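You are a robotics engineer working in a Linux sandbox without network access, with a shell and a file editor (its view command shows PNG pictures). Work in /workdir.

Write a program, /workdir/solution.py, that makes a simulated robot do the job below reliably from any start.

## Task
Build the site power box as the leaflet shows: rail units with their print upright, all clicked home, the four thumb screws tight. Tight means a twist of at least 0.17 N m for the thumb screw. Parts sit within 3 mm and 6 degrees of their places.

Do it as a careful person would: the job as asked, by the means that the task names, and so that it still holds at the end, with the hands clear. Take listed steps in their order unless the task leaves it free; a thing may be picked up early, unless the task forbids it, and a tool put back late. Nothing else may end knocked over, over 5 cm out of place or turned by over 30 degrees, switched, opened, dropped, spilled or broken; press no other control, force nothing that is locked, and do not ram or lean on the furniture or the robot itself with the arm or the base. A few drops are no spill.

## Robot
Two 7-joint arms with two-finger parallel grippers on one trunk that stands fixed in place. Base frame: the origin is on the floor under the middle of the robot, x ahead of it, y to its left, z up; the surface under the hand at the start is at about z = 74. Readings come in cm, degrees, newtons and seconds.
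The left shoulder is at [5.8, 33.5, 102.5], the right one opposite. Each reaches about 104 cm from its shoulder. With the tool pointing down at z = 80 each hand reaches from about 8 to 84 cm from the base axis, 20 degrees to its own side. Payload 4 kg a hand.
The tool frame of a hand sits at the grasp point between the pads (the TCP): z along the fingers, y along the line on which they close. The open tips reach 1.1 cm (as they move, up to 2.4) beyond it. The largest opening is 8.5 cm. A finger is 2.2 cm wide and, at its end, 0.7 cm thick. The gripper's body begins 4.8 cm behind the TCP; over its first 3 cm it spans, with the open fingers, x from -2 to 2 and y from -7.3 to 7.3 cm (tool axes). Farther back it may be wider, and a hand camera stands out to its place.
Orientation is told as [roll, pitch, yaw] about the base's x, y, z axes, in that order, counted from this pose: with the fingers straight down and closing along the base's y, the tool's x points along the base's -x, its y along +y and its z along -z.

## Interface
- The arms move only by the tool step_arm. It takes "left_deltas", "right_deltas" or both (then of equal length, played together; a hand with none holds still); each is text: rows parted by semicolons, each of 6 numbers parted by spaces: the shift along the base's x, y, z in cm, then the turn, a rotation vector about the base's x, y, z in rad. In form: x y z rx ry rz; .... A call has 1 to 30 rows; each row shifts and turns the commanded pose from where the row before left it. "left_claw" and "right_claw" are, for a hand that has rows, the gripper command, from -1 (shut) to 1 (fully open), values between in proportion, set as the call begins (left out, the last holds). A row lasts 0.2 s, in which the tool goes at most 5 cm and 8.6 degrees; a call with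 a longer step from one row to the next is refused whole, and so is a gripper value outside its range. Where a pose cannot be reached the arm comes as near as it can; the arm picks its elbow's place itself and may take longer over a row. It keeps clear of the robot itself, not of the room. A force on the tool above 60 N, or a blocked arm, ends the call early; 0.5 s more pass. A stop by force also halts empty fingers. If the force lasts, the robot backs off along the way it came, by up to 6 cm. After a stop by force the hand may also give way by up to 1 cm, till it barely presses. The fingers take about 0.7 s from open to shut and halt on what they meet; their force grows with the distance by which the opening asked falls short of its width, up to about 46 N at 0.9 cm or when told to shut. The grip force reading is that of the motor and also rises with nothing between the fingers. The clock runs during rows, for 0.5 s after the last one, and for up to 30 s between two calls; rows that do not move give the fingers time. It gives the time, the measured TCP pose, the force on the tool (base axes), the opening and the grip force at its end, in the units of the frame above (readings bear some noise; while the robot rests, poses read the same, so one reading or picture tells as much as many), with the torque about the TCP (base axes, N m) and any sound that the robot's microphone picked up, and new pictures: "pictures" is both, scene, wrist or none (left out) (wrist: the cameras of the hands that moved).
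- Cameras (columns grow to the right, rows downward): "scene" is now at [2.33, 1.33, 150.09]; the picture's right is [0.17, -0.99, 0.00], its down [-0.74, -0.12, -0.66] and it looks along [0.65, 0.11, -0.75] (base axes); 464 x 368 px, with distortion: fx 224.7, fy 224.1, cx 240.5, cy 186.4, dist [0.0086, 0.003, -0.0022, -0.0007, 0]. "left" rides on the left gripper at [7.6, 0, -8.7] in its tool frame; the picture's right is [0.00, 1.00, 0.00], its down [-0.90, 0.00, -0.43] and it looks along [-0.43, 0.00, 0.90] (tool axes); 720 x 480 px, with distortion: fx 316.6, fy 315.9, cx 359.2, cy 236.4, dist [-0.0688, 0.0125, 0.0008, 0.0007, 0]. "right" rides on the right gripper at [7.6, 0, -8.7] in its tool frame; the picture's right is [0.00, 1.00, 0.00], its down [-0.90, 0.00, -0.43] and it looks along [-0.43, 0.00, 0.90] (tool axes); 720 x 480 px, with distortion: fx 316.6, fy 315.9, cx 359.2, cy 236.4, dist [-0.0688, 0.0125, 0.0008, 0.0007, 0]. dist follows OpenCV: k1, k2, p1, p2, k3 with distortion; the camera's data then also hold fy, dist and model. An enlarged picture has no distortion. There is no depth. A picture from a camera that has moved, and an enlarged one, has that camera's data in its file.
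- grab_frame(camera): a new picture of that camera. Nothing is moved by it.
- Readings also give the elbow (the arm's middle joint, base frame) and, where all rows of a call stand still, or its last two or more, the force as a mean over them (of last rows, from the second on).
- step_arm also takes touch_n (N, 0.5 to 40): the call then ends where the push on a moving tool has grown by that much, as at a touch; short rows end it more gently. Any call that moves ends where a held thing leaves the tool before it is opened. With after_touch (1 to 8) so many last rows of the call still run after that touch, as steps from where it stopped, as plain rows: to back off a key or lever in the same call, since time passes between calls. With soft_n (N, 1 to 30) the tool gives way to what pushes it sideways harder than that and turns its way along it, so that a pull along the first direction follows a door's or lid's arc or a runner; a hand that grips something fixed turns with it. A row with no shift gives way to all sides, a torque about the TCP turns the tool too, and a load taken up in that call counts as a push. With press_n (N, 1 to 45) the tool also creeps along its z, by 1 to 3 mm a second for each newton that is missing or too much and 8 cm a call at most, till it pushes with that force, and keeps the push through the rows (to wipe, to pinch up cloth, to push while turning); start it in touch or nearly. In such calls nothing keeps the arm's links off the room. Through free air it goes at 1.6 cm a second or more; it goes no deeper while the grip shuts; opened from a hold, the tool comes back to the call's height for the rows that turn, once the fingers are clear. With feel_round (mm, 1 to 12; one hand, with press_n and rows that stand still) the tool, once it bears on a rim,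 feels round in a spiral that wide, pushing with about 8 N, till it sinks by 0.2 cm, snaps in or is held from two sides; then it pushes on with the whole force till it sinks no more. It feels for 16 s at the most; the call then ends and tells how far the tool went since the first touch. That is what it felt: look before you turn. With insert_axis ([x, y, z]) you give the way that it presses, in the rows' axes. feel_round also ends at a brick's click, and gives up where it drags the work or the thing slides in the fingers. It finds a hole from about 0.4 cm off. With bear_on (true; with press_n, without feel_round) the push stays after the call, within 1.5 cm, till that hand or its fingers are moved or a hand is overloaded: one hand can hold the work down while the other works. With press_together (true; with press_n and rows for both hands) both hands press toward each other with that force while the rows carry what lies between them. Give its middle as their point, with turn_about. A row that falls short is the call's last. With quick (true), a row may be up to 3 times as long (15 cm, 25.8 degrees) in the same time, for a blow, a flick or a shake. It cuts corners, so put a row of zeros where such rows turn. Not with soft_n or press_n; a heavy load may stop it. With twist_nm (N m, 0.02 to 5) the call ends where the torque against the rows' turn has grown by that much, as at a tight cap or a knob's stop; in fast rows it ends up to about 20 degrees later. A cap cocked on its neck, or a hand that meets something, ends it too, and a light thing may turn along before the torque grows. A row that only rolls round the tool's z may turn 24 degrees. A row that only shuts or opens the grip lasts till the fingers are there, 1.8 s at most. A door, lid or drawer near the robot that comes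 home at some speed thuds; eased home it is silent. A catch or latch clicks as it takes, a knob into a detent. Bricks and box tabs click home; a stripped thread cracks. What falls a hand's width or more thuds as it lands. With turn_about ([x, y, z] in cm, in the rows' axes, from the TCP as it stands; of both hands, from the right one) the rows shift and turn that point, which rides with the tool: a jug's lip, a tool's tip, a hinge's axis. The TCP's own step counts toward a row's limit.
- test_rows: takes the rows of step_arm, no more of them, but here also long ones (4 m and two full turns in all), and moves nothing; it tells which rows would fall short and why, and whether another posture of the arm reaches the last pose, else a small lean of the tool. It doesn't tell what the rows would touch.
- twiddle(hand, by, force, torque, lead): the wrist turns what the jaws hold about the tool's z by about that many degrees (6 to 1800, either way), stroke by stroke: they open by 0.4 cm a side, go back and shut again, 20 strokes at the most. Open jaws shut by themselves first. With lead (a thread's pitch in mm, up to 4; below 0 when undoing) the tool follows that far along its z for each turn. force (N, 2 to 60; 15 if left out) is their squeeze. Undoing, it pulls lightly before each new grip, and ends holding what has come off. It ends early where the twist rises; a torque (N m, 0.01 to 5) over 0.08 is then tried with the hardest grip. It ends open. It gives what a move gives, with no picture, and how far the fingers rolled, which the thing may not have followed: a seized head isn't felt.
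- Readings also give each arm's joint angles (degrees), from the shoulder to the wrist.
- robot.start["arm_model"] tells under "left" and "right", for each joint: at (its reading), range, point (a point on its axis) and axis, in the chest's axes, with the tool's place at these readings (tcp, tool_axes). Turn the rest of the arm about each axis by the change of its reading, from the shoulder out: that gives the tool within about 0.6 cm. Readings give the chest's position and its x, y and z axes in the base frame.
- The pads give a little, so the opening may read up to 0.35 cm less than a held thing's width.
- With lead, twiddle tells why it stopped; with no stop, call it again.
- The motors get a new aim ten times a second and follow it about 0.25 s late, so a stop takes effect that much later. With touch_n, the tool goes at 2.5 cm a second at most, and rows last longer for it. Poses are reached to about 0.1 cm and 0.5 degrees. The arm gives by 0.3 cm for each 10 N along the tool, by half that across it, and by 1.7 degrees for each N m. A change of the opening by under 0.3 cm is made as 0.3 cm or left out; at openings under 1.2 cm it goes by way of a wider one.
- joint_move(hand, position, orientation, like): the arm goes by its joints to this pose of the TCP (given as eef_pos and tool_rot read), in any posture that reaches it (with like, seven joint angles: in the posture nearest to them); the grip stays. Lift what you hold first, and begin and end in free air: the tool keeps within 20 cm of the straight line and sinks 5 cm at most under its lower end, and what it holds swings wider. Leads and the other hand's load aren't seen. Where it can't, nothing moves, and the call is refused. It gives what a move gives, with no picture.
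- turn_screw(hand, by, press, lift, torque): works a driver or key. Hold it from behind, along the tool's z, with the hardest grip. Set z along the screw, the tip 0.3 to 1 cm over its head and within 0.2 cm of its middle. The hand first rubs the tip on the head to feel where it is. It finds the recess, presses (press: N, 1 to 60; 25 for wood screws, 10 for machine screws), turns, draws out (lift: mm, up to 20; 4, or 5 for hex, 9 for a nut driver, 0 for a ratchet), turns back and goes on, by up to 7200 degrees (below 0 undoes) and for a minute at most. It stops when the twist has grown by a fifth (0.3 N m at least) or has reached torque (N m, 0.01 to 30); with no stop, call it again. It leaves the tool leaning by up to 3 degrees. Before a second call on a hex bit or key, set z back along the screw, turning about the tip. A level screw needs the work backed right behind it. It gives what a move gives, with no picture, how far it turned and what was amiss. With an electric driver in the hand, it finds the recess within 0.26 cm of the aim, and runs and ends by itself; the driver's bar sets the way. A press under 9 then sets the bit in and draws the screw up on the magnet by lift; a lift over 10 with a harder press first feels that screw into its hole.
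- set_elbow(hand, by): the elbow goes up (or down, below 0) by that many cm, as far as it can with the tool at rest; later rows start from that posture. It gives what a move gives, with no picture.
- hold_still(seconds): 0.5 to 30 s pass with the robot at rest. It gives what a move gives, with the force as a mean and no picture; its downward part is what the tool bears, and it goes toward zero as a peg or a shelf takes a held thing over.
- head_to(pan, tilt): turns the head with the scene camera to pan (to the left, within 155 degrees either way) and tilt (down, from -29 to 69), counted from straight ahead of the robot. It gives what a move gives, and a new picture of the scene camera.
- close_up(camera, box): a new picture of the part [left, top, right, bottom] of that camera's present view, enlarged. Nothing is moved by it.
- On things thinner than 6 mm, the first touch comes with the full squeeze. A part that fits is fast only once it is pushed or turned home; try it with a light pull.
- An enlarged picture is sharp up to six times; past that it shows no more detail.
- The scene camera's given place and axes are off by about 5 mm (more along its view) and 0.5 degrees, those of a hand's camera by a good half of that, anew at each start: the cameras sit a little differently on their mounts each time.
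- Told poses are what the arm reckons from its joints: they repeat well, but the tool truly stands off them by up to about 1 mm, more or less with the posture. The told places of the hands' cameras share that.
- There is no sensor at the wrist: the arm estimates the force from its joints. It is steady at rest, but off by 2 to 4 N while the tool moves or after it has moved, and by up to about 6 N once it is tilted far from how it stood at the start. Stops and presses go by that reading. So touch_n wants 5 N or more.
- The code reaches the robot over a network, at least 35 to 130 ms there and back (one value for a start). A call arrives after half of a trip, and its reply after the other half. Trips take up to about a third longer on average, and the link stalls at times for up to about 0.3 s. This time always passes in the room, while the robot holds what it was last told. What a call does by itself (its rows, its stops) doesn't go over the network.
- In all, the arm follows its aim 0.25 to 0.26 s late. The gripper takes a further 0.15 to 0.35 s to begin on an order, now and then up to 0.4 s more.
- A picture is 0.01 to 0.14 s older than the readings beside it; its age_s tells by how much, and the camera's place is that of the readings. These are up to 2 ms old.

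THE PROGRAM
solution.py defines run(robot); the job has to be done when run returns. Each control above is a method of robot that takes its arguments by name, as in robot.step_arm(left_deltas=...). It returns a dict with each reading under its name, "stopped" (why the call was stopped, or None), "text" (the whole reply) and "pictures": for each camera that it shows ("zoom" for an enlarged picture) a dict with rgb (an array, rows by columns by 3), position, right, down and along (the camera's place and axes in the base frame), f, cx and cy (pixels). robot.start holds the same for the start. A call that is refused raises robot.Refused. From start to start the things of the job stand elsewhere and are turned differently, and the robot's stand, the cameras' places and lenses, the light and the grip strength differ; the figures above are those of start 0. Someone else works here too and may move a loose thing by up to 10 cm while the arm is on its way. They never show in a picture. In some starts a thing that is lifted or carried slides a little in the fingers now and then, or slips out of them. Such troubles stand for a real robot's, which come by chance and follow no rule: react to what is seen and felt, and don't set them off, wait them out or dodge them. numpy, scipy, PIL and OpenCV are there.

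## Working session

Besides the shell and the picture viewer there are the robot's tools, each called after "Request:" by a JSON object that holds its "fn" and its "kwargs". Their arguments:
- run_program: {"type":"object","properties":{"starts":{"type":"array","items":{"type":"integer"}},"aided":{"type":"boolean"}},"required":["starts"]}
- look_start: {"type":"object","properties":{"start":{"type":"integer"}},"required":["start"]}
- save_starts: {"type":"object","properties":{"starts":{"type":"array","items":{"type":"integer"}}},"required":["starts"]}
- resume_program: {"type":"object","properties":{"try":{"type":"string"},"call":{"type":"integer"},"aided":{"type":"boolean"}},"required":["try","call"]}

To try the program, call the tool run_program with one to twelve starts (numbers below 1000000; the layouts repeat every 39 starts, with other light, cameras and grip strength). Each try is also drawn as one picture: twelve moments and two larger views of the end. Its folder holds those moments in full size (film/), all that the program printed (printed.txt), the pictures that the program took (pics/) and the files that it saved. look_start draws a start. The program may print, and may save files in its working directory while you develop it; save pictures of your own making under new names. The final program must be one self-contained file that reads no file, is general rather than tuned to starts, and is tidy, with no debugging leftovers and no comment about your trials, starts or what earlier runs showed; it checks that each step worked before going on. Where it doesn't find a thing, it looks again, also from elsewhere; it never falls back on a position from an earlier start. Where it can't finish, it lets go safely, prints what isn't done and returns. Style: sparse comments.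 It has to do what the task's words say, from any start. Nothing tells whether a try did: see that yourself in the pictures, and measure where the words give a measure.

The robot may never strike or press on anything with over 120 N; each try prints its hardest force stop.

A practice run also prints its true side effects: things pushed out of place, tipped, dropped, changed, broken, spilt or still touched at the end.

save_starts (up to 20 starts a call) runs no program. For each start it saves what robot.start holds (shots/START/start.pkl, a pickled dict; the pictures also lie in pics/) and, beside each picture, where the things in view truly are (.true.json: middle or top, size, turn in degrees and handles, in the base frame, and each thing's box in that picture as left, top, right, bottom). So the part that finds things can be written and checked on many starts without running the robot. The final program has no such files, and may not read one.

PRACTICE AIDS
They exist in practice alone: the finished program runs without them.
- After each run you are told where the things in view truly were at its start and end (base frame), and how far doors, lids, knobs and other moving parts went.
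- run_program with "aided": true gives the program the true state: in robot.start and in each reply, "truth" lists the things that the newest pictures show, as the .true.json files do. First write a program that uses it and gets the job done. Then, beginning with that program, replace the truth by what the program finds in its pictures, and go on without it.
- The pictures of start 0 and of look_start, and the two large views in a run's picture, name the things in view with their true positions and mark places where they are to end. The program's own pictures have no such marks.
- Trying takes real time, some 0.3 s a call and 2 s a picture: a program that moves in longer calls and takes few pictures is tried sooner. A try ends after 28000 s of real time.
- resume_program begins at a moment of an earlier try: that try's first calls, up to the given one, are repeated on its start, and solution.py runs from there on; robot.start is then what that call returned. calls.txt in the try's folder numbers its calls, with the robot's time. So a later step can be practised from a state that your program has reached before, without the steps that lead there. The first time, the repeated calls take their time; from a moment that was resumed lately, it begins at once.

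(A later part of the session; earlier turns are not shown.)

```bash
cd /workdir && sed -n 800,1180p solution.py
```

```text
        pixels, area = covering(thing, picture, 6000)
        materials, suits, _ = map(np.array, zip(*[compare(twin, others, picture, pixels) for twin in twins]))
        marks = np.isin(materials, thing.kind.marks).any(0) & (materials != materials[0]).any(0)
        scores += np.minimum(suits[:, marks] / 0.4, 1).sum(1) * area
    clear = bool(scores.max() - np.sort(scores)[-2] > 0.15)
    if clear:
        thing.pose = twins[scores.argmax()].pose
    return clear


def calibrate(pictures, things, others):
    """Finds the cameras' errors on their mounts from several views of things on the table."""
    cameras = list(dict.fromkeys(p.camera for p in pictures))
    mount_error, arm_error = np.r_[[0.35] * 3, [0.006] * 3], np.r_[[0.04] * 3, [0.0006] * 3]
    unknowns = cameras + pictures + things
    spread = np.concatenate([mount_error] * len(cameras) + [arm_error] * len(pictures) + [ON_TABLE] * len(things))
    starts = [c.correction for c in cameras] + [p.told for p in pictures] + [t.pose for t in things]
    frames, state = {t: pose(t.centre) for t in things}, np.zeros(len(spread))
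    for blur in (0.7, 0.45, 0.25, 0.12, 0.06, 0.03):
        views, step = [], np.zeros(len(spread))
        for picture, thing in itertools.product(pictures, things):
            if picture.shows(thing.centre, -100):
                e = Edges(thing, others + [part for t in things if t is not thing for part in t.parts], picture, 2.5 * blur)
                if e.count:
                    columns = np.concatenate([6 * unknowns.index(u) + np.arange(6) for u in (picture.camera, picture, thing)])
                    views.append((e, columns, np.c_[-np.tile(e.jacobian(picture.pose), 2), e.jacobian(frames[thing])]))
        for sharpening in (1, 1, 0.8, 0.6):
            stiffness, force = np.diag(spread ** -2.0), -state / spread ** 2
            for e, columns, j in views:
                wanted, firmness = e.pull(j @ step[columns], blur * sharpening)
                stiffness[np.ix_(columns, columns)] += j.T @ (j * firmness[:, None])
                force[columns] += j.T @ (firmness * wanted)
            step = np.linalg.solve(stiffness, force)
        state += step
        for unknown, start, six in zip(unknowns, starts, state.reshape(-1, 6)):
            if unknown in cameras:
                unknown.correction = start @ twist(six)
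            elif unknown in pictures:
                unknown.told = start @ twist(six)
            else:
                unknown.pose = unknown.kind.settled(frames[unknown] @ twist(six) @ inv(frames[unknown]) @ start)


class Search:
    """Matches a kind's outline and colours against the parts of a picture that nothing known explains."""

    def __init__(self, kind, picture, known, table):
        self.kind, self.picture, shape = kind, picture, kind.shape
        self.cell = max(0.16, shape.radius / 32)
        self.scale = min(1.0, (picture.eye[2] - TABLE_Z) / picture.focal / self.cell)
        colours = cv2.resize(picture.colours, None, fx=self.scale, fy=self.scale, interpolation=cv2.INTER_AREA)
        taken = np.zeros(colours.shape[:2], np.uint8)
        for other, at in known + [picture.fingers]:
            if picture.shows(apply(at, other.corners), -300).any():
                layer = np.zeros_like(taken)
                picture.paint(layer, other, at, self.scale)
                taken |= layer
        pixels = grid(np.arange(taken.shape[0]), np.arange(taken.shape[1]))[:, ::-1]
        self.places, ground = [picture.on_level((pixels + 0.5) / self.scale - 0.5, TABLE_Z + z).reshape(*taken.shape, 3)
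                               for z in (min(shape.centre[2], 2), 0)]
        self.free = free = (taken == 0) & np.all(np.abs(self.places[..., :2] - table) < TABLE_HALF + 3, -1)
        backdrop = np.any(np.abs(ground[..., :2] - table) > TABLE_HALF - 1.2, -1) * self.evenness(colours)
        self.bare = bare = np.maximum(likeness(colours, 0, False), backdrop)
        self.materials = list(dict.fromkeys([kind.colour, *shape.material[~shape.hollow]]))
        suits = [np.maximum(likeness(colours, m), 0.6 * likeness(colours, m, False)) * (1 - backdrop) for m in self.materials]
        suits = [s ** 4 / (s ** 3 + bare ** 3 + 1e-9) for s in suits]
        self.gains = [np.float32((1.25 * s - 0.25 - 0.7 * bare * (1 - s)) * free) for s in suits]
        self.own = np.float32(suits[0] * free)

    def evenness(self, colours):
        """How much each pixel looks like its wider surroundings, as the floor beyond the table does."""
        offset = np.float32([0, 128, 128])
        usual = cv2.medianBlur(np.uint8(np.clip(colours + offset, 0, 255)), 2 * int(5 / self.cell) + 1) - offset
        return np.exp(-(np.linalg.norm(colours - usual, axis=-1) / (12 + 0.15 * usual[..., 0])) ** 4)

    def spots(self, count=4):
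        """Likely middles, as (amount of the kind's colour, cell)."""
        size = max(self.kind.shape.radius * 0.35, 0.6) / self.cell
        amount = cv2.GaussianBlur(self.own, (0, 0), size, borderType=cv2.BORDER_CONSTANT)
        rows, columns = np.nonzero((amount >= cv2.dilate(amount, np.ones((int(size) * 2 + 1,) * 2))) & (amount > 0.04))
        return sorted(((amount[r, c], (r, c)) for r, c in zip(rows, columns)), reverse=True)[:count]

    def recentred(self, cell):
        """The middle of the best match near a cell; from there a large thing is matched in its true perspective."""
        _, at = max(self.best(cell), key=lambda match: match[0])
        return (self.picture.project(apply(at, self.kind.shape.centre))[::-1] + 0.5) * self.scale - 0.5

    def best(self, cell):
        """The best pose near a cell for each way of lying, as (score, pose); the roundish gland gets several."""
        picture, shape, results = self.picture, self.kind.shape, []
        room = int(shape.radius * 0.75 / self.cell) + 3
        ring = np.ones((2 * int(0.6 / self.cell + 1) + 1,) * 2, np.uint8)
        for rest in self.kind.usual_rests:
            turns = spaced(0, 360, min(15, 50 / shape.radius + 1))[:-1]
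            level = apply(rest, shape.centre)[2]
            middle = picture.on_level((np.array([cell[::-1]]) + 0.5) / self.scale - 0.5, level)[0]
            poses = pose(middle * (1, 1, 0), turn("z", turns)) @ rest
            pixels = (picture.project(apply(poses, shape.corners)).reshape(-1, 2) + 0.5) * self.scale - 0.5
            low = np.maximum(pixels.min(0), -200).astype(int) - len(ring)
            width, height = np.minimum(pixels.max(0), np.add(self.own.shape[::-1], 200)).astype(int) + len(ring) - low
            shift = np.float32([[1, 0, room - low[0]], [0, 1, room - low[1]]])
            windows = [cv2.warpAffine(g, shift, (width + 2 * room, height + 2 * room)) for g in self.gains + [self.own]]
            trials = []
            for at in poses:
                labels = np.zeros((height, width), np.uint8)
                picture.paint(labels, shape, at, self.scale, low)
                body = np.uint8(labels > 0)
                masks = [labels == m + 1 for m in self.materials] + [-0.7 * (cv2.dilate(body, ring) - body)]
                scores = sum(cv2.matchTemplate(w, np.float32(m), cv2.TM_CCORR) for w, m in zip(windows, masks))
                _, score, _, place = cv2.minMaxLoc(scores)
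                there = picture.on_level(picture.project(middle)[None] + np.subtract(place, room) / self.scale, level)[0]
                trials.append((score * self.cell ** 2, pose(there - middle) @ at))
            sectors = turns % 180 // (45 if self.kind is GLAND else 180)
            results += [max(itertools.compress(trials, sectors == sector), key=lambda trial: trial[0]) for sector in np.unique(sectors)]
        return results


class Evidence:
    """For each pixel of some pictures: how much better a kind's materials explain it than the things known."""
    STEP = 4

    def __init__(self, kind, pictures, known, table):
        self.kind, self.pictures, self.maps = kind, pictures, []
        for picture in pictures:
            size = picture.size // self.STEP
            colours = cv2.resize(picture.colours[:size[1] * self.STEP, :size[0] * self.STEP], tuple(size), interpolation=cv2.INTER_AREA)
            rays = picture.rays((grid(np.arange(size[1]), np.arange(size[0]))[:, ::-1] + 0.5) * self.STEP - 0.5)
            chunks = [cast(known + [picture.fingers], picture.eye, picture.eye + 20 * part) for part in np.array_split(rays, 8)]
            depth, material, normal, owner = [np.concatenate(v).reshape(*size[::-1], *v[0].shape[1:]) for v in zip(*chunks)]
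            rays = rays.reshape(normal.shape)
            beyond = (owner < 0) & np.any(np.abs((picture.eye + 20 * depth[..., None] * rays)[..., :2] - table) > TABLE_HALF - 0.4, -1)
            brightest = np.full(len(MATERIALS), 255.0)
            for m in np.unique(material[material != BLACK]):
                brightest[m] = 1.1 * np.percentile(colours[material == m, 0], 75)
            usual = 0
            for shift in ((0, 0), (0, 1), (0, -1), (1, 0), (-1, 0)):
                m, n = np.roll(material, shift, (0, 1)), np.roll(normal, shift, (0, 1))
                glare = np.maximum(colours[..., 0] / brightest[m] - 1, 0) / 0.12
                usual = np.maximum(usual, picture.suits(colours, m, n, rays) * np.exp(-glare ** 2 / 2))
            glinting = cv2.dilate(np.uint8(material == GLASS), np.ones((3, 3))) * (colours[..., 0] > 210)
            usual = np.max([usual, glinting, beyond * likeness(colours, MATERIALS.index("steel"), False)], 0)
            gains = np.zeros((len(MATERIALS), *size[::-1]), np.float32)
            for m in set(kind.shape.material) - {-1}:
                own = np.maximum(likeness(colours, m), 0.6 * likeness(colours, m, False))
                own = np.maximum(own, veiled(colours) * (owner >= 0)) if m == GLASS else own
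                gains[m] = np.log((own + 0.1) / (usual + 0.1))
            self.maps.append((gains, np.float32(20 * depth)))

    def lookup(self, picture, points, depth):
        """The cells of points in a picture, and whether nothing known hides them there."""
        local = apply(np.float32(inv(picture.pose)), points).astype(np.float32)
        cells = (local[..., :2] / np.maximum(local[..., 2:], 1) * picture.focal + picture.middle + 0.5) / self.STEP
        columns, rows = [np.clip(cells[..., k], 0, depth.shape[1 - k] - 1).astype(int) for k in (0, 1)]
        return rows, columns, (np.abs(cells[..., 0] - columns) < 1) & (np.abs(cells[..., 1] - rows) < 1) & (local[..., 2] < depth[rows, columns] + 0.6)

    def scores(self, poses, count=250):
        points, material, normal = self.kind.shape.surface(count)
        placed, total = apply(poses, points), 0
        for picture, (gains, depth) in zip(self.pictures, self.maps):
            rows, columns, shown = self.lookup(picture, placed, depth)
            facing = unit(apply(inv(poses), picture.eye[None])[:, 0] - self.kind.shape.centre) @ normal.T
            total += np.mean(gains[material, rows, columns] * shown * np.maximum(facing, 0), 1)
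        return total

    def spots(self, around, relief, count):
        """The places near a point at which most of the kind's colour goes unexplained, as (amount, place)."""
        amounts, shape = 0, self.kind.shape
        places = around + grid(spaced(-24, 24, 0.6), spaced(-24, 24, 0.6), [0])
        places[:, 2] = relief.under(places, 0) + min(shape.centre[2], 2)
        for picture, (gains, depth) in zip(self.pictures, self.maps):
            size = 0.4 * shape.radius * picture.focal / self.STEP / np.linalg.norm(places.mean(0) - picture.eye)
            rows, columns, shown = self.lookup(picture, places, depth)
            amounts += np.sqrt(cv2.GaussianBlur(np.maximum(gains[self.kind.colour], 0), (0, 0), size)[rows, columns] * shown)
        amounts *= np.exp(-(np.linalg.norm((places - around)[:, :2], axis=1) / 32) ** 2)
        for _ in range(count):
            yield amounts.max() / len(self.pictures), (best := places[amounts.argmax()])
            amounts *= np.linalg.norm(places - best, axis=1) > 1.3 * shape.radius

    def poses(self, spot, relief):
        """Likely poses near a spot, as (score, pose): some with any turn, and one for each side that may be down."""
        sides = np.concatenate([turn("x", (0, 90, 180, 270)), turn("y", (90, 270))])
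        found = self.breed(spot, relief, Rotation.random(3000, 0).as_matrix(), np.ones(3), 40, 4)
        return found + [best for side in sides for best in self.breed(spot, relief, turn("z", np.arange(0, 360, 0.7)) @ side, (0.2, 0.2, 1), 8, 1)]

    def breed(self, spot, relief, turns, freedom, width, count):
        """Improves poses that rest on the relief by random changes, keeping unlike ones."""
        shape, random = self.kind.shape, np.random.default_rng(0)
        middles = spot + 0.25 * shape.radius * random.normal(size=(len(turns), 3))
        points = apply(pose(middles - turns @ shape.centre, turns), shape.surface(250)[0])
        middles[:, 2] += np.percentile(relief.under(points, 0) - points[..., 2], 97, axis=1)
        for spread in (0.3, 0.25, 0.2, 0.15, 0.1, 0.07, 0.05, 0):
            poses = pose(middles - turns @ shape.centre, turns)
            points = apply(poses, shape.surface(250)[0])
            sunk = relief.under(points, 0) - points[..., 2]
            scores = self.scores(poses) - 2 * np.clip(sunk - 0.3, 0, 1).mean(1) - 0.1 * np.maximum(-0.3 - sunk.max(1), 0)
            kept, open_ = [], np.ones(len(poses), bool)
            while len(kept) < (width if spread else count) and open_.any():
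                kept.append(k := np.flatnonzero(open_)[scores[open_].argmax()])
                open_ &= (np.linalg.norm(middles - middles[k], axis=1) > (spread or 0.3) * shape.radius) | (angle(turns, turns[k]) > (100 * spread or 25))
            parents = np.r_[kept, np.repeat(kept, np.linspace(40, 10, len(kept)).astype(int))]
            steps = spread * random.normal(size=(2, len(parents), 3)) * (np.arange(len(parents)) >= len(kept))[:, None]
            turns, middles = spin(steps[0] * freedom) @ turns[parents], middles[parents] + 0.4 * shape.radius * steps[1]
        return list(zip(scores[kept], poses[kept]))


# ---------------------------------------------------------------- the table and what is on it

LARGE = [[CASE], [COVER], [STRIP]]
SMALL = [OUTLETS + RAIL_UNITS, [BUSBAR, GLAND], [WINDOW], [SCREW]]
SURE, CONVINCING, BELIED = 0.72, 0.55, 0.4
UNSEEN = Shape([block("black", 3, 3, (0, 0.3))])


def table_middle(shot):
    """Finds the teal table top in the head camera's picture."""
    xs, ys = np.arange(0, 141.0), np.arange(-110, 111.0)
    points = apply(inv(camera_pose(shot)), grid(xs, ys, [TABLE_Z]))
    lens = np.array([[shot["f"], 0, shot["cx"]], [0, shot["fy"], shot["cy"]], [0, 0, 1.0]])
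    pixels = cv2.projectPoints(points, np.zeros(3), np.zeros(3), lens, np.array(shot["dist"], float))[0]
    light = np.log(cv2.remap(np.asarray(shot["rgb"]), np.float32(pixels.reshape(len(xs), len(ys), 2)), None, cv2.INTER_LINEAR) + 5.0)
    hue = light[..., 1:] - light[..., :1]
    sample = hue[35:95, 60:170].reshape(-1, 2)
    sample = sample[(sample[:, 0] > 0.12) & (sample[:, 0] > sample[:, 1] - 0.15)]
    teal = np.exp(-(np.linalg.norm(hue - np.median(sample[sample[:, 1] > np.median(sample[:, 1])], 0), axis=-1) / 0.15) ** 4)
    cover = cv2.boxFilter(teal, -1, tuple(int(v) for v in 2 * TABLE_HALF[::-1]), borderType=cv2.BORDER_CONSTANT)
    i, j = np.unravel_index(cover.argmax(), cover.shape)
    return np.array([xs[i], ys[j]]) - 0.5


class Scene:
    """What is believed about the things on the table."""

    def __init__(self, table):
        self.table, self.case, self.blocked = table, Thing(CASE), []
        self.things = [self.case, Thing(LEAFLET), Thing(STRIP)] + [Thing(kind) for kind, _ in STEPS]

    @property
    def known(self):
        return [t for t in self.things if t.pose is not None]

    @property
    def lost(self):
        return [t for t in self.things if t.pose is None]

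    def parts(self, *but):
        return [part for t in self.known if t not in but for part in t.parts]

    def relief(self, *but):
        doubtful = [part for t in self.lost if t.former is not None for part in t.copy(t.former).parts]
        return Relief(self.table, self.parts(*but) + doubtful + self.blocked)

    def inward(self, thing):
        return np.min(TABLE_HALF - np.abs(thing.centre[:2] - self.table))

    def block(self, place):
        """Keeps away from a place at which something unseen was felt."""
        self.blocked.append((UNSEEN, pose(np.r_[place[:2, 3], TABLE_Z])))

    def align(self, pictures):
        """Corrects the table's middle by where the pictures show its edges."""
        offsets = spaced(-6, 6, 0.2)
        for axis in (0, 1):
            rim = grid(*[(-half, half) if k == axis else spaced(6 - half, half - 6, 2) for k, half in enumerate(TABLE_HALF)], [0])
            along, scores = np.eye(3)[axis], 0
            points = np.r_[self.table, TABLE_Z] + rim + offsets[:, None, None] * along
            for picture in pictures:
                for reach in (-0.6, -0.2, 0.2, 0.6):
                    bare = likeness(picture.sample(picture.project(points + reach * np.sign(rim) * along)), 0)
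                    scores -= np.sign(reach) * np.sum(bare * picture.shows(points, 15), 1)
            self.table[axis] += offsets[scores.argmax()]

    def find_leaflet(self, pictures):
        """The leaflet stands on the far half of the table and faces the robot."""
        places = np.r_[self.table, TABLE_Z] + grid(spaced(0, 25, 0.7), spaced(-40, 40, 1.0), [0])
        poses, evidence = pose(places, turn("z", -90)), Evidence(LEAFLET, pictures, self.parts(), self.table)
        leaflet = next(t for t in self.things if t.kind is LEAFLET)
        leaflet.pose = poses[np.concatenate([evidence.scores(part, 1500) for part in np.array_split(poses, 10)]).argmax()]
        fit(leaflet, pictures, self.parts(leaflet), blurs=(1.0, *ROUGH))

    def guesses(self, kind, count, pictures, single, tries):
        """Fitted poses of a kind among what the pictures leave unexplained, as (merit, thing), with so many tries at one place."""
        known, chosen, results = self.parts(), [], []
        seated, looks = self.case.seated * (kind is CASE), kind
        if seated:
            solids = kind.solids + [moved(solid, seat) for part, seat in seated for solid in part.solids]
            looks = Kind(kind.name, solids, colour="yellow" if COVER in dict(seated) else "floor")
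        searches = [Search(looks, picture, known, self.table) for picture in pictures]
        spots = [(amount * (1 - 0.4 * np.abs(2 * np.divide(cell, s.own.shape) - 1).max() ** 4), k, cell)
                 for k, s in enumerate(searches) for amount, cell in s.spots(count + 3)]
        for _, k, cell in sorted(spots, reverse=True):
            place = searches[k].places[cell]
            if len(chosen) < tries * count + 3 and sum(np.linalg.norm(place - other) < 0.7 * kind.shape.radius for other in chosen) < tries:
                chosen.append(place)
                for score, at in searches[k].best(searches[k].recentred(cell) if kind in (CASE, COVER) else cell):
                    guess = Thing(kind, at)
                    guess.seated = seated
                    if score > 0 and self.inward(guess) > -2:
                        fit(guess, [pictures[k]], known)
                        shares = [exposure(guess, p, known) if p is pictures[k] or not single else 0 for p in pictures]
                        views = [p for p, share in zip(pictures, shares) if share > 0.3]
                        if views and self.inward(guess) > -1.2:
                            fit(guess, views, known, blurs=FINE)
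                            likely = min(1, 0.4 + max(shares)) * (0.7 if guess.pose[2, 2] < -0.9 else 1)
                            if self.inward(guess) < 1:
                                likely *= 1.15 if guess.centre[0] < self.table[0] - 30 else 0.8
                            results.append((judge(guess, views, known) * likely, guess))
        return results

    def search(self, pictures, groups=(*LARGE, *SMALL), single=False, levels=(SURE, CONVINCING, CONVINCING)):
        """Looks for lost things on the table, large ones first, and takes the most convincing guesses first."""
        for group, (tries, least) in itertools.product(groups, enumerate(levels, 2)):
            wanted = [t.kind for t in self.lost if t.kind in group]
            guesses = [g for kind in dict.fromkeys(wanted) for g in self.guesses(kind, wanted.count(kind), pictures, single, tries)]
            for merit, guess in sorted(guesses, key=lambda g: -g[0]):
                thing = next((t for t in self.lost if t.kind is guess.kind), None)
                rivals = [t for t in self.known if guess.overlaps(t)]
                prevails = guess.kind in (CASE, COVER) and merit > SURE and not any(t.kind in (CASE, COVER, LEAFLET) for t in rivals)
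                if thing and merit > least * guess.kind.plainness and (prevails or not rivals):
                    for rival in rivals:
                        self.lose(rival, gone=True)
                    thing.astray, thing.trust = False, 1
                    self.accept(thing, guess.pose, pictures)

    def trace(self, thing, pictures, around):
        """Where near a place the pictures hint at a lost thing."""
        known = self.parts()
        amount, spot = next(Evidence(thing.kind, pictures, known, self.table).spots(around, Relief(self.table, known), 1))
        return spot if amount > 0.7 and thing.kind.shape.radius < 10 else around

    def hunt(self, thing, pictures, around):
        """Looks near a place for a thing in any pose, also on top of others; a free pose that it has yields only to a clearly better one."""
        def tried(at, favour=0.0, spread=ANYHOW):
            guess = Thing(kind, at)
            fit(guess, pictures, known, spread, blurs=FINE if favour else ROUGH)
            merit, hints, points = judge(guess, pictures, known), evidence.scores(guess.pose[None], 1000)[0], apply(guess.pose, skin)
            free = np.mean(relief.under(points, 0) - points[:, 2] > 0.5) < 0.03
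            possible = (hints > 0.02 or free and merit > SURE) and points[:, 2].min() > TABLE_Z - 0.5
            return merit * possible, max(hints, 0), favour * free + 0.02 * guess.pose[2, 2], guess.pose

        def ranked(trials):
            most = max(0.1, *(hints for _, hints, _, _ in trials))
            return sorted(trials, key=lambda trial: -trial[0] - 0.5 * trial[1] / most - trial[2])

        kind, known, skin = thing.kind, self.parts(thing), thing.kind.shape.surface(250)[0]
        relief, evidence = Relief(self.table, known), Evidence(kind, pictures, known, self.table)
        spots = list(evidence.spots(around if thing.pose is None else thing.centre, relief, 3))
        found = [candidate for amount, spot in spots if amount >= 0.6 * spots[0][0] for candidate in evidence.poses(spot, relief)]
        starts = [at for _, at in sorted(found, key=lambda candidate: -candidate[0])[:14]]
        if self.case.pose is not None:
            starts += [raised(self.case.pose @ pose(place), 0.4) for wanted, place in STEPS[len(self.case.seated):][:1] if wanted is kind]
        trials = ranked([tried(at) for at in starts])
        flips = [pose(skin.mean(0)) @ pose(rotation=turn(axis, 180)) @ pose(-skin.mean(0)) for axis in "xyz"]
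        trials = ranked(trials + [tried(trial[3] @ flip) for trial in trials[:4] for flip in flips])
        for shakes in np.random.default_rng(0).normal(size=(4, 6, 6)) * ANYHOW:
            if 0.2 < trials[0][0] < 0.85 * kind.plainness:
                middle = trials[0][3] @ pose(skin.mean(0))
                trials = ranked(trials + [tried(middle @ twist(shake) @ pose(-skin.mean(0))) for shake in shakes])
        if thing.pose is not None:
            self.refit(thing, pictures, known)
            trials = ranked(trials + [tried(thing.pose, 0.12, NUDGED / 10)])
        merit, _, _, at = trials[0]
        if merit > CONVINCING * kind.plainness:
            on_another = any(thing.copy(at).overlaps(other) for other in self.known if other is not thing)
            thing.astray, thing.oriented, thing.trust = on_another or not kind.at_rest(at), kind.unmarked, 1
            self.accept(thing, at, pictures)

    def recheck(self, pictures):
        """Takes back lost things that are still where they were; they are less readily doubted again."""
        for thing in self.lost:
            trial, others = thing.copy(thing.former), self.parts()
            if thing.former is not None and (views := [p for p in pictures if exposure(trial, p, others) > 0.4]):
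                merit = self.refit(trial, views, others)
                if merit > CONVINCING * thing.kind.plainness:
                    thing.trust += 1
                    self.accept(thing, trial.pose, views)

    def confirm(self, picture, focus, carried=()):
        """Refits the things near a point that the picture shows; those that it belies are lost."""
        for thing in self.known:
            if thing.kind is LEAFLET or np.linalg.norm(thing.centre - focus) > 13 + thing.kind.shape.radius:
                continue
```

```bash
cd /workdir && sed -n 1180,1600p solution.py
```

```text
                continue
            trial, others = thing.copy(thing.pose), self.parts(thing) + list(carried)
            share = exposure(thing, picture, others) * (2 if thing.kind.shape.radius > 10 else 1)
            if share > 0.35:
                merit = self.refit(trial, [picture], others)
                if merit * thing.trust < BELIED * thing.kind.plainness * min(1, share + 0.2):
                    self.lose(thing)
                elif share > 0.5 or thing is self.case:
                    self.accept(thing, trial.pose, [picture], carried)
            elif share > 0.08 and thing is self.case:
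                fit(trial, [picture], others, NUDGED * (0.3, 0.3, 1, 1, 1, 0.05), blurs=FINE)
                thing.put(trial.pose)

    @staticmethod
    def refit(thing, pictures, others):
        if thing.astray:
            return refit(thing, pictures, others, ANYHOW / 5, ANYHOW / 2)
        merit = refit(thing, pictures, others, NUDGED, NUDGED)
        if thing.kind is SCREW and abs(thing.pose[2, 2]) < 0.5:
            tipping = inv(SCREW.rests[1]) @ SCREW.rests[3]
            rival = thing.copy(thing.pose @ (tipping if thing.pose[2, 2] < 0.15 else inv(tipping)))
            if (better := refit(rival, pictures, others, NUDGED, NUDGED)) > merit + 0.1:
                thing.pose, merit = rival.pose, better
        return merit

    def accept(self, thing, at, pictures, carried=()):
        thing.put(at)
        thing.oriented |= orient(thing, [p for p in pictures if p.shows(thing.centre)], self.parts(thing) + list(carried))
        thing.put(thing.pose)

    def lose(self, thing, gone=False):
        """Gives up a thing's pose; unless it is known to be gone from there, that pose is checked again first."""
        thing.last, thing.former, thing.pose = thing.centre, None if gone else thing.pose, None
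        thing.oriented = thing.kind.unmarked

    def strangers(self, picture, carried=()):
        """Places on the table where the picture shows something unexplained."""
        search = Search(SCREW, picture, self.parts() + list(carried), self.table)
        inside = np.all(np.abs(search.places[..., :2] - self.table) < TABLE_HALF - 3, -1)
        odd = cv2.erode(np.uint8(search.free & inside & (search.bare < 0.02)), np.ones((6, 6)), borderValue=0)
        count, _, stats, middles = cv2.connectedComponentsWithStats(odd)
        return [search.places[int(row), int(column)] for (column, row), size in zip(middles[1:], stats[1:, 4]) if size > 25]


# ---------------------------------------------------------------- room to move, ways to hold

class Relief:
    """The height of the table and of all that stands on it, grown by several margins."""
    CELL = 0.125
    MARGINS = (0.125, 0.5, 1.25, 2.0)

    def __init__(self, table, parts):
        self.origin = table - TABLE_HALF
        heights = np.full((2 * TABLE_HALF / self.CELL).astype(int), TABLE_Z, np.float32)
        for shape, at in parts:
            for index in np.flatnonzero(~shape.hollow):
                cells = (apply(at, shape.solids[index])[:, :2] - self.origin) / self.CELL
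                low, high = np.clip([cells.min(0), cells.max(0) + 2], 0, heights.shape).astype(int)
                window = heights[low[0]:high[0], low[1]:high[1]]
                if window.size:
                    inside = cv2.fillConvexPoly(np.zeros(window.shape, np.uint8), cv2.convexHull(np.int32((cells - low)[:, ::-1] * 8)), 1, shift=3)
                    xs, ys = [self.origin[k] + self.CELL * np.arange(low[k], high[k]) for k in (0, 1)]
                    tops = [-(a * xs[:, None] + b * ys + d) / c for a, b, c, d in shape.planes[shape.owner == index] @ inv(at) if c > 0.3]
                    np.maximum(window, np.min(tops, 0) * inside, out=window)
        widths = [2 * round(margin / self.CELL) + 1 for margin in self.MARGINS]
        kernels = [cv2.getStructuringElement(cv2.MORPH_ELLIPSE if w < 30 else cv2.MORPH_RECT, (w, w)) for w in widths]
        self.levels = [cv2.dilate(heights, kernel) + margin for kernel, margin in zip(kernels, self.MARGINS)]

    def under(self, points, level):
        cells = np.clip(((points[..., :2] - self.origin) / self.CELL + 0.5).astype(int), 0, np.subtract(self.levels[0].shape, 1))
        return self.levels[level][cells[..., 0], cells[..., 1]]

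    def brink(self, poses):
        """By how much poses are too near the table's edge for a part that may fall and tumble there."""
        return np.maximum(20 - np.min(TABLE_HALF - np.abs(poses[..., :2, 3] - self.origin - TABLE_HALF), -1), 0)

    def lacking(self, poses, points, level):
        """How much higher each pose has to be for its points to be clear."""
        points = apply(poses, points)
        return (self.under(points, level) - points[..., 2]).max(-1)


@lru_cache(64)
def hand_points(shut, opening):
    tips, links, body = hand_boxes(shut, opening)
    tips = box_points(tips, 0.4)
    return tips[(tips[:, 2] > fingertip(shut) - 0.7) | (np.abs(tips[:, 0]) > 0.74)], box_points(links, 1.1), box_points(body, 2.5)


@lru_cache(64)
def bulk_points(kind):
    corners = kind.shape.corners
    return box_points([np.transpose([corners.min(0), corners.max(0)])], 2.0)


def has_room(tools, widths, openings, relief, give=0.0):
    """Whether the hand, opened for a grasp, is clear of the relief at each tool pose."""
    result = np.zeros(len(tools), bool)
    widths, openings = np.broadcast_to(widths, len(tools)), np.broadcast_to(openings, len(tools))
    for width, opening in set(zip(widths, openings)):
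        rest = np.flatnonzero((widths == width) & (openings == opening))
        for level, points in enumerate(hand_points(width, opening)):
            rest = rest[relief.lacking(tools[rest], points, level) < give]
        result[rest] = True
    return result


class Grasp(NamedTuple):
    """A tool pose in a part's frame, with the gaps shut and open; grasps of one family differ only in their place."""
    tool: np.ndarray
    width: float
    opening: float
    cost: float
    family: int


class Grasps(list):
    """The ways to hold a kind; the spare holds are for awkward cases."""

    def __init__(self, kind, spare):
        super().__init__()
        for width, half, (bottom, top), frame, (least, most), extra in [*kind.holds, *kind.spare * spare]:
            face = grid(spaced(-half, half, 0.15), [0], spaced(bottom, top, 0.15))
            tips, links, body = hand_boxes(width + 0.3, width + 0.3)
            edges = np.vstack([box_points(tips, 0.55) * (1.12, 1, 1), box_points(links, 1.0), box_points(body[1:3], 1.5)])
            reach = min(half + 0.8, 4)
            places = grid(spaced(-reach, reach, 0.15 if half < 3 else 0.8), [0], np.arange(top + 0.1, bottom - 1.2, -0.15))
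            leans = spaced(-most, most, 7.5 if spare else 15)
            for lean, flip in itertools.product(leans[np.abs(leans) >= least], (0, 180)):
                tools = backed(pose(places, turn("y", lean) @ turn("z", flip) @ DOWN), fingertip(width))
                local = apply(inv(tools), face) - (0, 0, fingertip(width))
                touching = (np.abs(local[..., 0]) < 1.1) & (local[..., 2] < 0) & (local[..., 2] > -3.5)
                area = touching.mean(1) * 2 * half * (top - bottom)
                middle = touching @ face / np.maximum(touching.sum(1), 1)[:, None]
                off_centre = np.abs(np.sum(touching * local[..., 0], 1)) / np.maximum(touching.sum(1), 1)
                deep = np.sum(touching * -local[..., 2], 1) / np.maximum(touching.sum(1), 1)
                full = min(2 * half, 2.2) * min(top - bottom, 2.0)
                cost = (0.8 * np.maximum(full / (area + 1e-3), 1) + (middle[:, 0] / max(half / 3, 1)) ** 2 + 2 * off_centre ** 2
                        + np.maximum(deep - 1.3, 0))
                tools, spots, deep, cost = frame @ tools[cost < 5], places[cost < 5], deep[cost < 5], cost[cost < 5] + extra
                points, family = apply(tools, edges), len(self)
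                inside = np.all((points > kind.shape.corners.min(0) - 0.2) & (points < kind.shape.corners.max(0) + 0.2), -1)
                if inside.any():
                    inside[inside] = kind.shape.clearance(points[inside]) < 0.12
                free = np.flatnonzero(~inside.any(1))
                free = free[np.argsort((cost + 0.02 * np.abs(deep - 0.5))[free])]
                for k in free[np.union1d(*[np.unique(spots[free, axis], return_index=True)[1] for axis in (0, 2)])]:
                    self += [Grasp(tools[k], width, min(width + room, WIDEST), cost[k] + tight, family) for room, tight in ((1.1, 0), (0.55, 1.5))]
        self.tools, self.widths, self.openings, self.costs, self.families = map(np.array, zip(*self))


grasps_of = lru_cache(None)(Grasps)


def tilt(tools):
    return np.degrees(np.arccos(np.clip(-tools[..., 2, 2], -1, 1)))


# ---------------------------------------------------------------- arms

class Kinematics:
    UPPER, FORE = 42.08, 31.43
    SWIVELS = np.arange(-45.0, 61.0, 15.0)

    def __init__(self, start, hand):
        model = start["arm_model"][hand]
        points = np.array(model["point"]) + start["chest position"]
        self.side = 1 if hand == "left" else -1
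        self.signs = np.array([-self.side, 1, self.side, 1, self.side, 1, self.side])
        self.shoulder = np.r_[points[0, :2], points[1, 2]]
        self.hand = np.linalg.norm(np.subtract(model["tcp"], model["point"][5]))
        self.limits = np.array(model["range"])
        self.flange = np.eye(3)
        self.flange = self.chain(model["at"])[0][:3, :3].T @ np.array(model["tool_axes"]).T

    def chain(self, joints):
        """Tool pose, and each joint's axis and place."""
        frame, place, axes, places = np.eye(3), self.shoulder, [], []
        for k, length in enumerate((0, 0, self.UPPER, 0, self.FORE, 0, self.hand)):
            axes.append(self.signs[k] * frame[:, 1 if k % 2 else 2])
            places.append(place)
            frame = frame @ turn("y" if k % 2 else "z", self.signs[k] * joints[k])
            place = place + length * frame[:, 2]
        return pose(place, frame @ self.flange), np.array(axes), np.array(places)

    def margin(self, joints):
        return np.minimum(joints - self.limits[:, 0], self.limits[:, 1] - joints)

    def solve(self, tools):
        """The best elbow-up posture for each tool pose, and its strain (inf when out of reach)."""
        wrist = backed(tools, self.hand)[..., None, :3, 3]
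        length = np.linalg.norm(wrist - self.shoulder, axis=-1, keepdims=True)
        out = (wrist - self.shoulder) / length
        along = (self.UPPER ** 2 - self.FORE ** 2 + length ** 2) / (2 * length)
        aside, swivel = unit(np.cross(Z, out)), np.radians(self.SWIVELS)[:, None]
        bend = np.cos(swivel) * np.cross(out, aside) + self.side * np.sin(swivel) * aside
        elbow = along * out + np.sqrt(np.maximum(self.UPPER ** 2 - along ** 2, 0)) * bend

        def polar(v):
            return np.degrees(np.arctan2(v[..., 1], v[..., 0])), np.degrees(np.arccos(np.clip(unit(v)[..., 2], -1, 1)))

        j1, j2 = polar(elbow)
        behind = np.sum(elbow[..., :2] * out[..., :2], -1) < 0
        j1, j2 = np.where(behind, j1 - 180 * np.sign(j1), j1), np.where(behind, -j2, j2)
        frame = turn("z", j1) @ turn("y", j2)
        j3, j4 = polar(np.einsum("...ji,...j->...i", frame, length * out - elbow))
        rest = np.swapaxes(frame @ turn("z", j3) @ turn("y", j4), -1, -2) @ tools[..., None, :3, :3] @ self.flange.T
        j5, j6 = polar(rest[..., 2])
        j7 = np.degrees(np.arctan2(rest[..., 2, 1], -rest[..., 2, 0]))
        joints = np.stack([j1, j2, j3, j4, j5, j6, j7], -1) * self.signs
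        margin = self.margin(joints)[..., [0, 1, 2, 4, 5, 6]].min(-1)
        slack, outward = self.UPPER + self.FORE - length[..., 0], wrist[..., 1] * self.side
        strain = (((self.SWIVELS - 7) / 35) ** 2 + (np.maximum(30 - margin, 0) / 12) ** 2 + (np.maximum(30 - j6, 0) / 12) ** 2
                  + (np.maximum(np.abs(j5) - j6 - 20, 0) / 40) ** 2
                  + (np.maximum(5 - slack, 0) / 2) ** 2 + (np.maximum(j4 - 115, 0) / 12) ** 2 + (np.minimum(outward + 8, 0) / 12) ** 2)
        in_the_way = (wrist[..., 0] < 24) & (outward < 45) | (wrist[..., 0] < 12) | (outward < -27)
        strain[(margin < 6) | (slack < 0.8) | (j4 > 136) | (j6 < 10) | in_the_way] = np.inf
        best = strain.argmin(-1)[..., None]
        return np.take_along_axis(joints, best[..., None], -2)[..., 0, :], np.take_along_axis(strain, best, -1)[..., 0]

    def strain(self, tools):
        return self.solve(tools)[1]

    def follow(self, joints, path):
        """The posture after following a path with the least joint motion, or None if a joint runs out."""
        joints = np.array(joints, float)
        for goal in path:
            for _ in range(3):
                tool, axes, places = self.chain(joints)
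                jacobian = np.r_[np.cross(axes, tool[:3, 3] - places).T / 100, axes.T]
                error = np.r_[(goal[:3, 3] - tool[:3, 3]) / 100, rotvec(goal[:3, :3] @ tool[:3, :3].T)]
                joints += np.degrees(jacobian.T @ np.linalg.solve(jacobian @ jacobian.T + 1e-5 * np.eye(6), error))
            if self.margin(joints).min() < 2 or np.linalg.norm(error) > 0.005:
                return None
        return joints


def glide(a, b, step=4.8, extra_turns=0, pivot=0.0):
    """Poses from a to b. The point pivot cm behind the tool goes straight; the roll may go the long way round."""
    a, b = backed(a, pivot), backed(b, pivot)
    swing = rotvec(aligning(a[:3, 2], b[:3, 2]))
    roll = heading((spin(swing) @ a[:3, :3]).T @ b[:3, :3]) + 360 * extra_turns
    n = int(np.ceil(max(distance(a, b), np.hypot(np.degrees(np.linalg.norm(swing)), roll) * 4.8 / 8.3, 1e-3) / step))
    t = np.arange(1, n + 1)[:, None] / n
    return list(backed(pose(a[:3, 3] + t * (b[:3, 3] - a[:3, 3]), spin(t * swing) @ a[:3, :3] @ turn("z", t[:, 0] * roll)), -pivot))


def arch(path, lacking):
    """The lowest arch over a path that gives each pose the height it lacks, in steps as long as a row allows."""
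    path = np.array(path)
    heights = path[:, 2, 3] + np.maximum(lacking, 0)
    along = np.arange(len(path))
    points = np.r_[np.c_[along, heights], [[0, 0], [along[-1], 0]]]
    knots = np.sort([k for k in ConvexHull(points).vertices if k < len(path)])
    path[:, 2, 3] = np.interp(along, knots, heights[knots])
    dense = [path[0]] + [at for a, b in zip(path, path[1:]) for at in glide(a, b, 1.0)]
    kept = dense[:1]
    for at, following in zip(dense[1:], dense[2:]):
        if distance(kept[-1], following) > 4.9 or angle(kept[-1], following) > 8.4:
            kept.append(at)
    return kept + dense[-1:]


class Arm:
    def __init__(self, robot, name, readings):
        self.robot, self.name, self.readings = robot, name, readings
        self.kinematics, self.camera = Kinematics(robot.start, name), Camera()
        self.aim, self.trail, self.opening = self.tool, self.tool, WIDEST
        self.mount = inv(self.tool) @ camera_pose(robot.start["pictures"][name])
        self.held = self.hold = self.grasp = None
        self.clicked = False

    def reading(self, key):
        return np.array(self.readings[f"{self.name}_{key}"], float)

    @property
    def tool(self):
        return pose(self.reading("eef_pos"), Rotation.from_euler("xyz", self.reading("tool_rot"), degrees=True).as_matrix() @ DOWN)

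    @property
    def gap(self):
        return float(self.reading("finger_gap"))

    @property
    def emptied(self):
        return self.held is not None and self.gap < self.grasp.width - 0.5

    @property
    def bulk(self):
        """Points all over the hand and what it holds."""
        points = box_points(sum(hand_boxes(min(self.gap, self.opening), max(self.gap, self.opening)), []), 2.5)
        return np.vstack([points, apply(self.hold, bulk_points(self.held.kind))]) if self.held else points

    def call(self, control, **arguments):
        try:
            reply = getattr(self.robot, control)(**arguments)
        except self.robot.Refused as refusal:
            raise Failed(f"{control} was refused: {refusal}") from refusal
        self.readings.update(reply)
        self.clicked |= any("heard" in line and "snap" in line for line in reply["text"].splitlines())
        return reply

    def run(self, path, opening=None, **options):
        """Plays tool poses as rows and returns the last reply."""
        if opening is not None:
            self.opening = opening
            options[f"{self.name}_claw"] = float(np.clip(2 * opening / WIDEST - 1, -1, 1))
        for first in range(0, len(path), 30):
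            steps = list(itertools.pairwise([self.aim] + path[first:first + 30]))
            rows = [np.r_[b[:3, 3] - a[:3, 3], rotvec(b[:3, :3] @ a[:3, :3].T)] for a, b in steps]
            text = ";".join(" ".join(f"{v:.5f}" for v in row) for row in rows)
            reply = self.call("step_arm", **{f"{self.name}_deltas": text}, **options)
            self.trail, self.aim = self.aim, steps[-1][1]
            if reply["stopped"]:
                way = np.array([at for a, b in steps for at in [a] + glide(a, b, 0.05)])
                self.aim = way[np.argmin(distance(way, self.tool) + angle(way, self.tool) / 10)]
                break
        return reply

    def line(self, goal, step=4.8, **options):
        return self.run(glide(self.aim, goal, step), **options)

    def grip(self, opening):
        return self.run([self.aim], opening=opening)

    def swing(self, goal):
        joints = self.kinematics.solve(goal)[0]
        euler = Rotation.from_matrix(goal[:3, :3] @ DOWN).as_euler("xyz", degrees=True)
        self.call("joint_move", hand=self.name, position=goal[:3, 3].tolist(), orientation=euler.tolist(), like=joints.round(1).tolist())
        self.aim = goal

    def picture(self, box, shadow=0.25):
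        reply = self.call("close_up", camera=self.name, box=list(box))
        return Picture(reply["pictures"]["zoom"], self.camera, self.tool, self.gap, shadow)

    def lower(self, goal, force, near, step=2.0):
        """Goes toward goal until the hand is near it or is stopped twice at one place."""
        stop = None
        while self.line(goal, step, touch_n=force)["stopped"] and not self.emptied and distance(self.tool, goal) > near:
            if stop is not None and distance(stop, self.tool) < 0.3:
                break
            stop = self.tool
        return distance(self.tool, goal) <= near and not self.emptied

    def over(self, line, relief):
        """The rows' poses for a line of poses, lifted where the relief is in the way."""
        path = arch(line, relief.lacking(np.array(line), self.bulk, 3))
        return (glide(line[0], path[0], 3.0) if distance(line[0], path[0]) > 0.1 else []) + path[1:]

    def route(self, start, joints, goal, relief, then):
        """The shortest path over the relief to a pose above goal from which the arm can go on, best without folding the wrist over."""
        paths = [self.over([start] + glide(start, goal, 1.5, extra_turns, self.kinematics.hand), relief) for extra_turns in (0, 1, -1)]
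        folding = None
        for path in sorted(paths, key=len):
            reached = self.kinematics.follow(joints, path + [goal, *then])
            if reached is not None and self.comfortable(reached):
                if reached[5] > 0:
                    return path
                folding = folding or path
        return folding

    def within_reach(self, *tools):
        """The first of the poses that can be reached, drawn toward the shoulder as far as need be."""
        inward = unit((self.kinematics.shoulder - tools[0][:3, 3]) * (1, 1, 0))
        tools = np.concatenate([pose(np.outer([0, 1.5, 3, 4.5], inward)) @ tool for tool in tools])
        return tools[np.argmax(np.isfinite(self.kinematics.strain(tools)))]

    def comfortable(self, joints):
        elbow_up = self.kinematics.chain(joints)[2][3, 2] > self.kinematics.shoulder[2] + 2
        mirrored = joints[1] < -30 or joints[5] < -45
        return self.kinematics.margin(joints).min() > 4 and elbow_up and abs(joints[2]) < 125 and (self.held is not None or not mirrored)

    def travel(self, goal, relief, then=(), opening=None):
        """Goes to goal, or as far above it as the relief asks."""
        self.opening = self.opening if opening is None else opening
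        for remedy in (None, self.detour, self.unwind):
            if remedy:
                remedy(goal, relief, then)
            path = self.route(self.aim, self.reading("joint angles"), goal, relief, then)
            if path is not None:
                self.free(path + path[-1:], opening)
                self.aim = self.tool
                if distance(self.aim, path[-1]) < 1 and angle(self.aim, path[-1]) < 3:
                    return
        raise Failed(f"the {self.name} arm finds no way")

    def free(self, path, opening=None):
        """Plays a path on which nothing should be met or lost."""
        stopped = self.run(path, opening)["stopped"]
        if stopped or self.emptied:
            raise Failed(f"the {self.name} arm was interrupted: {stopped}")

    def hubs(self, like, relief, height=101):
        """Easy poses that are turned much like the given one, the best first."""
        level = pose((0, 0, 0), aligning(like[:3, 2], -Z) @ like[:3, :3])
        turns = np.concatenate([yawed([0, -20, 20]) @ level, pose(rotation=like[None, :3, :3])])
        places = grid([42, 50, 58], self.kinematics.side * np.array([5, 20, 35, 50]), [height])
        hubs = (pose(places)[:, None] @ turns).reshape(-1, 4, 4)
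        costs = self.kinematics.strain(hubs) + distance(hubs, like) / 20 + angle(hubs, like) / 40
        costs += relief.brink(hubs) / 4 if self.held else hubs[:, 0, 3] / 8
        return hubs[np.argsort(costs)[:np.isfinite(costs).sum()]]

    def springboards(self, goal, relief, then, height=101):
        """Hubs from which goal can be reached in their best posture, each with its path."""
        paths = ((hub, self.route(hub, self.kinematics.solve(hub)[0], goal, relief, then)) for hub in self.hubs(goal, relief, height)[:16])
        return list(itertools.islice(((hub, path) for hub, path in paths if path), 7))

    def detour(self, goal, relief, then):
        """Goes to a low hub from which goal can be reached, if there is one."""
        for hub, onward in self.springboards(goal, relief, then, 88):
            if path := self.route(self.aim, self.reading("joint angles"), hub, relief, [*onward, goal, *then]):
                return self.free(path + path[-1:])

    def unwind(self, goal, relief, then):
        """Takes a fresh posture, high above the table, from which goal can be reached."""
        fresh = self.springboards(goal, relief, then)
        if not fresh:
            raise Failed(f"the {self.name} arm finds no way")
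        inward = pose((42, self.kinematics.side * np.clip(self.aim[1, 3] * self.kinematics.side, 15, 50), 101), self.aim[:3, :3])
        joints = self.reading("joint angles")
        paths = (self.route(self.aim, joints, hub, relief, ()) for hub in [*self.hubs(self.aim, relief)[:6], inward])
```

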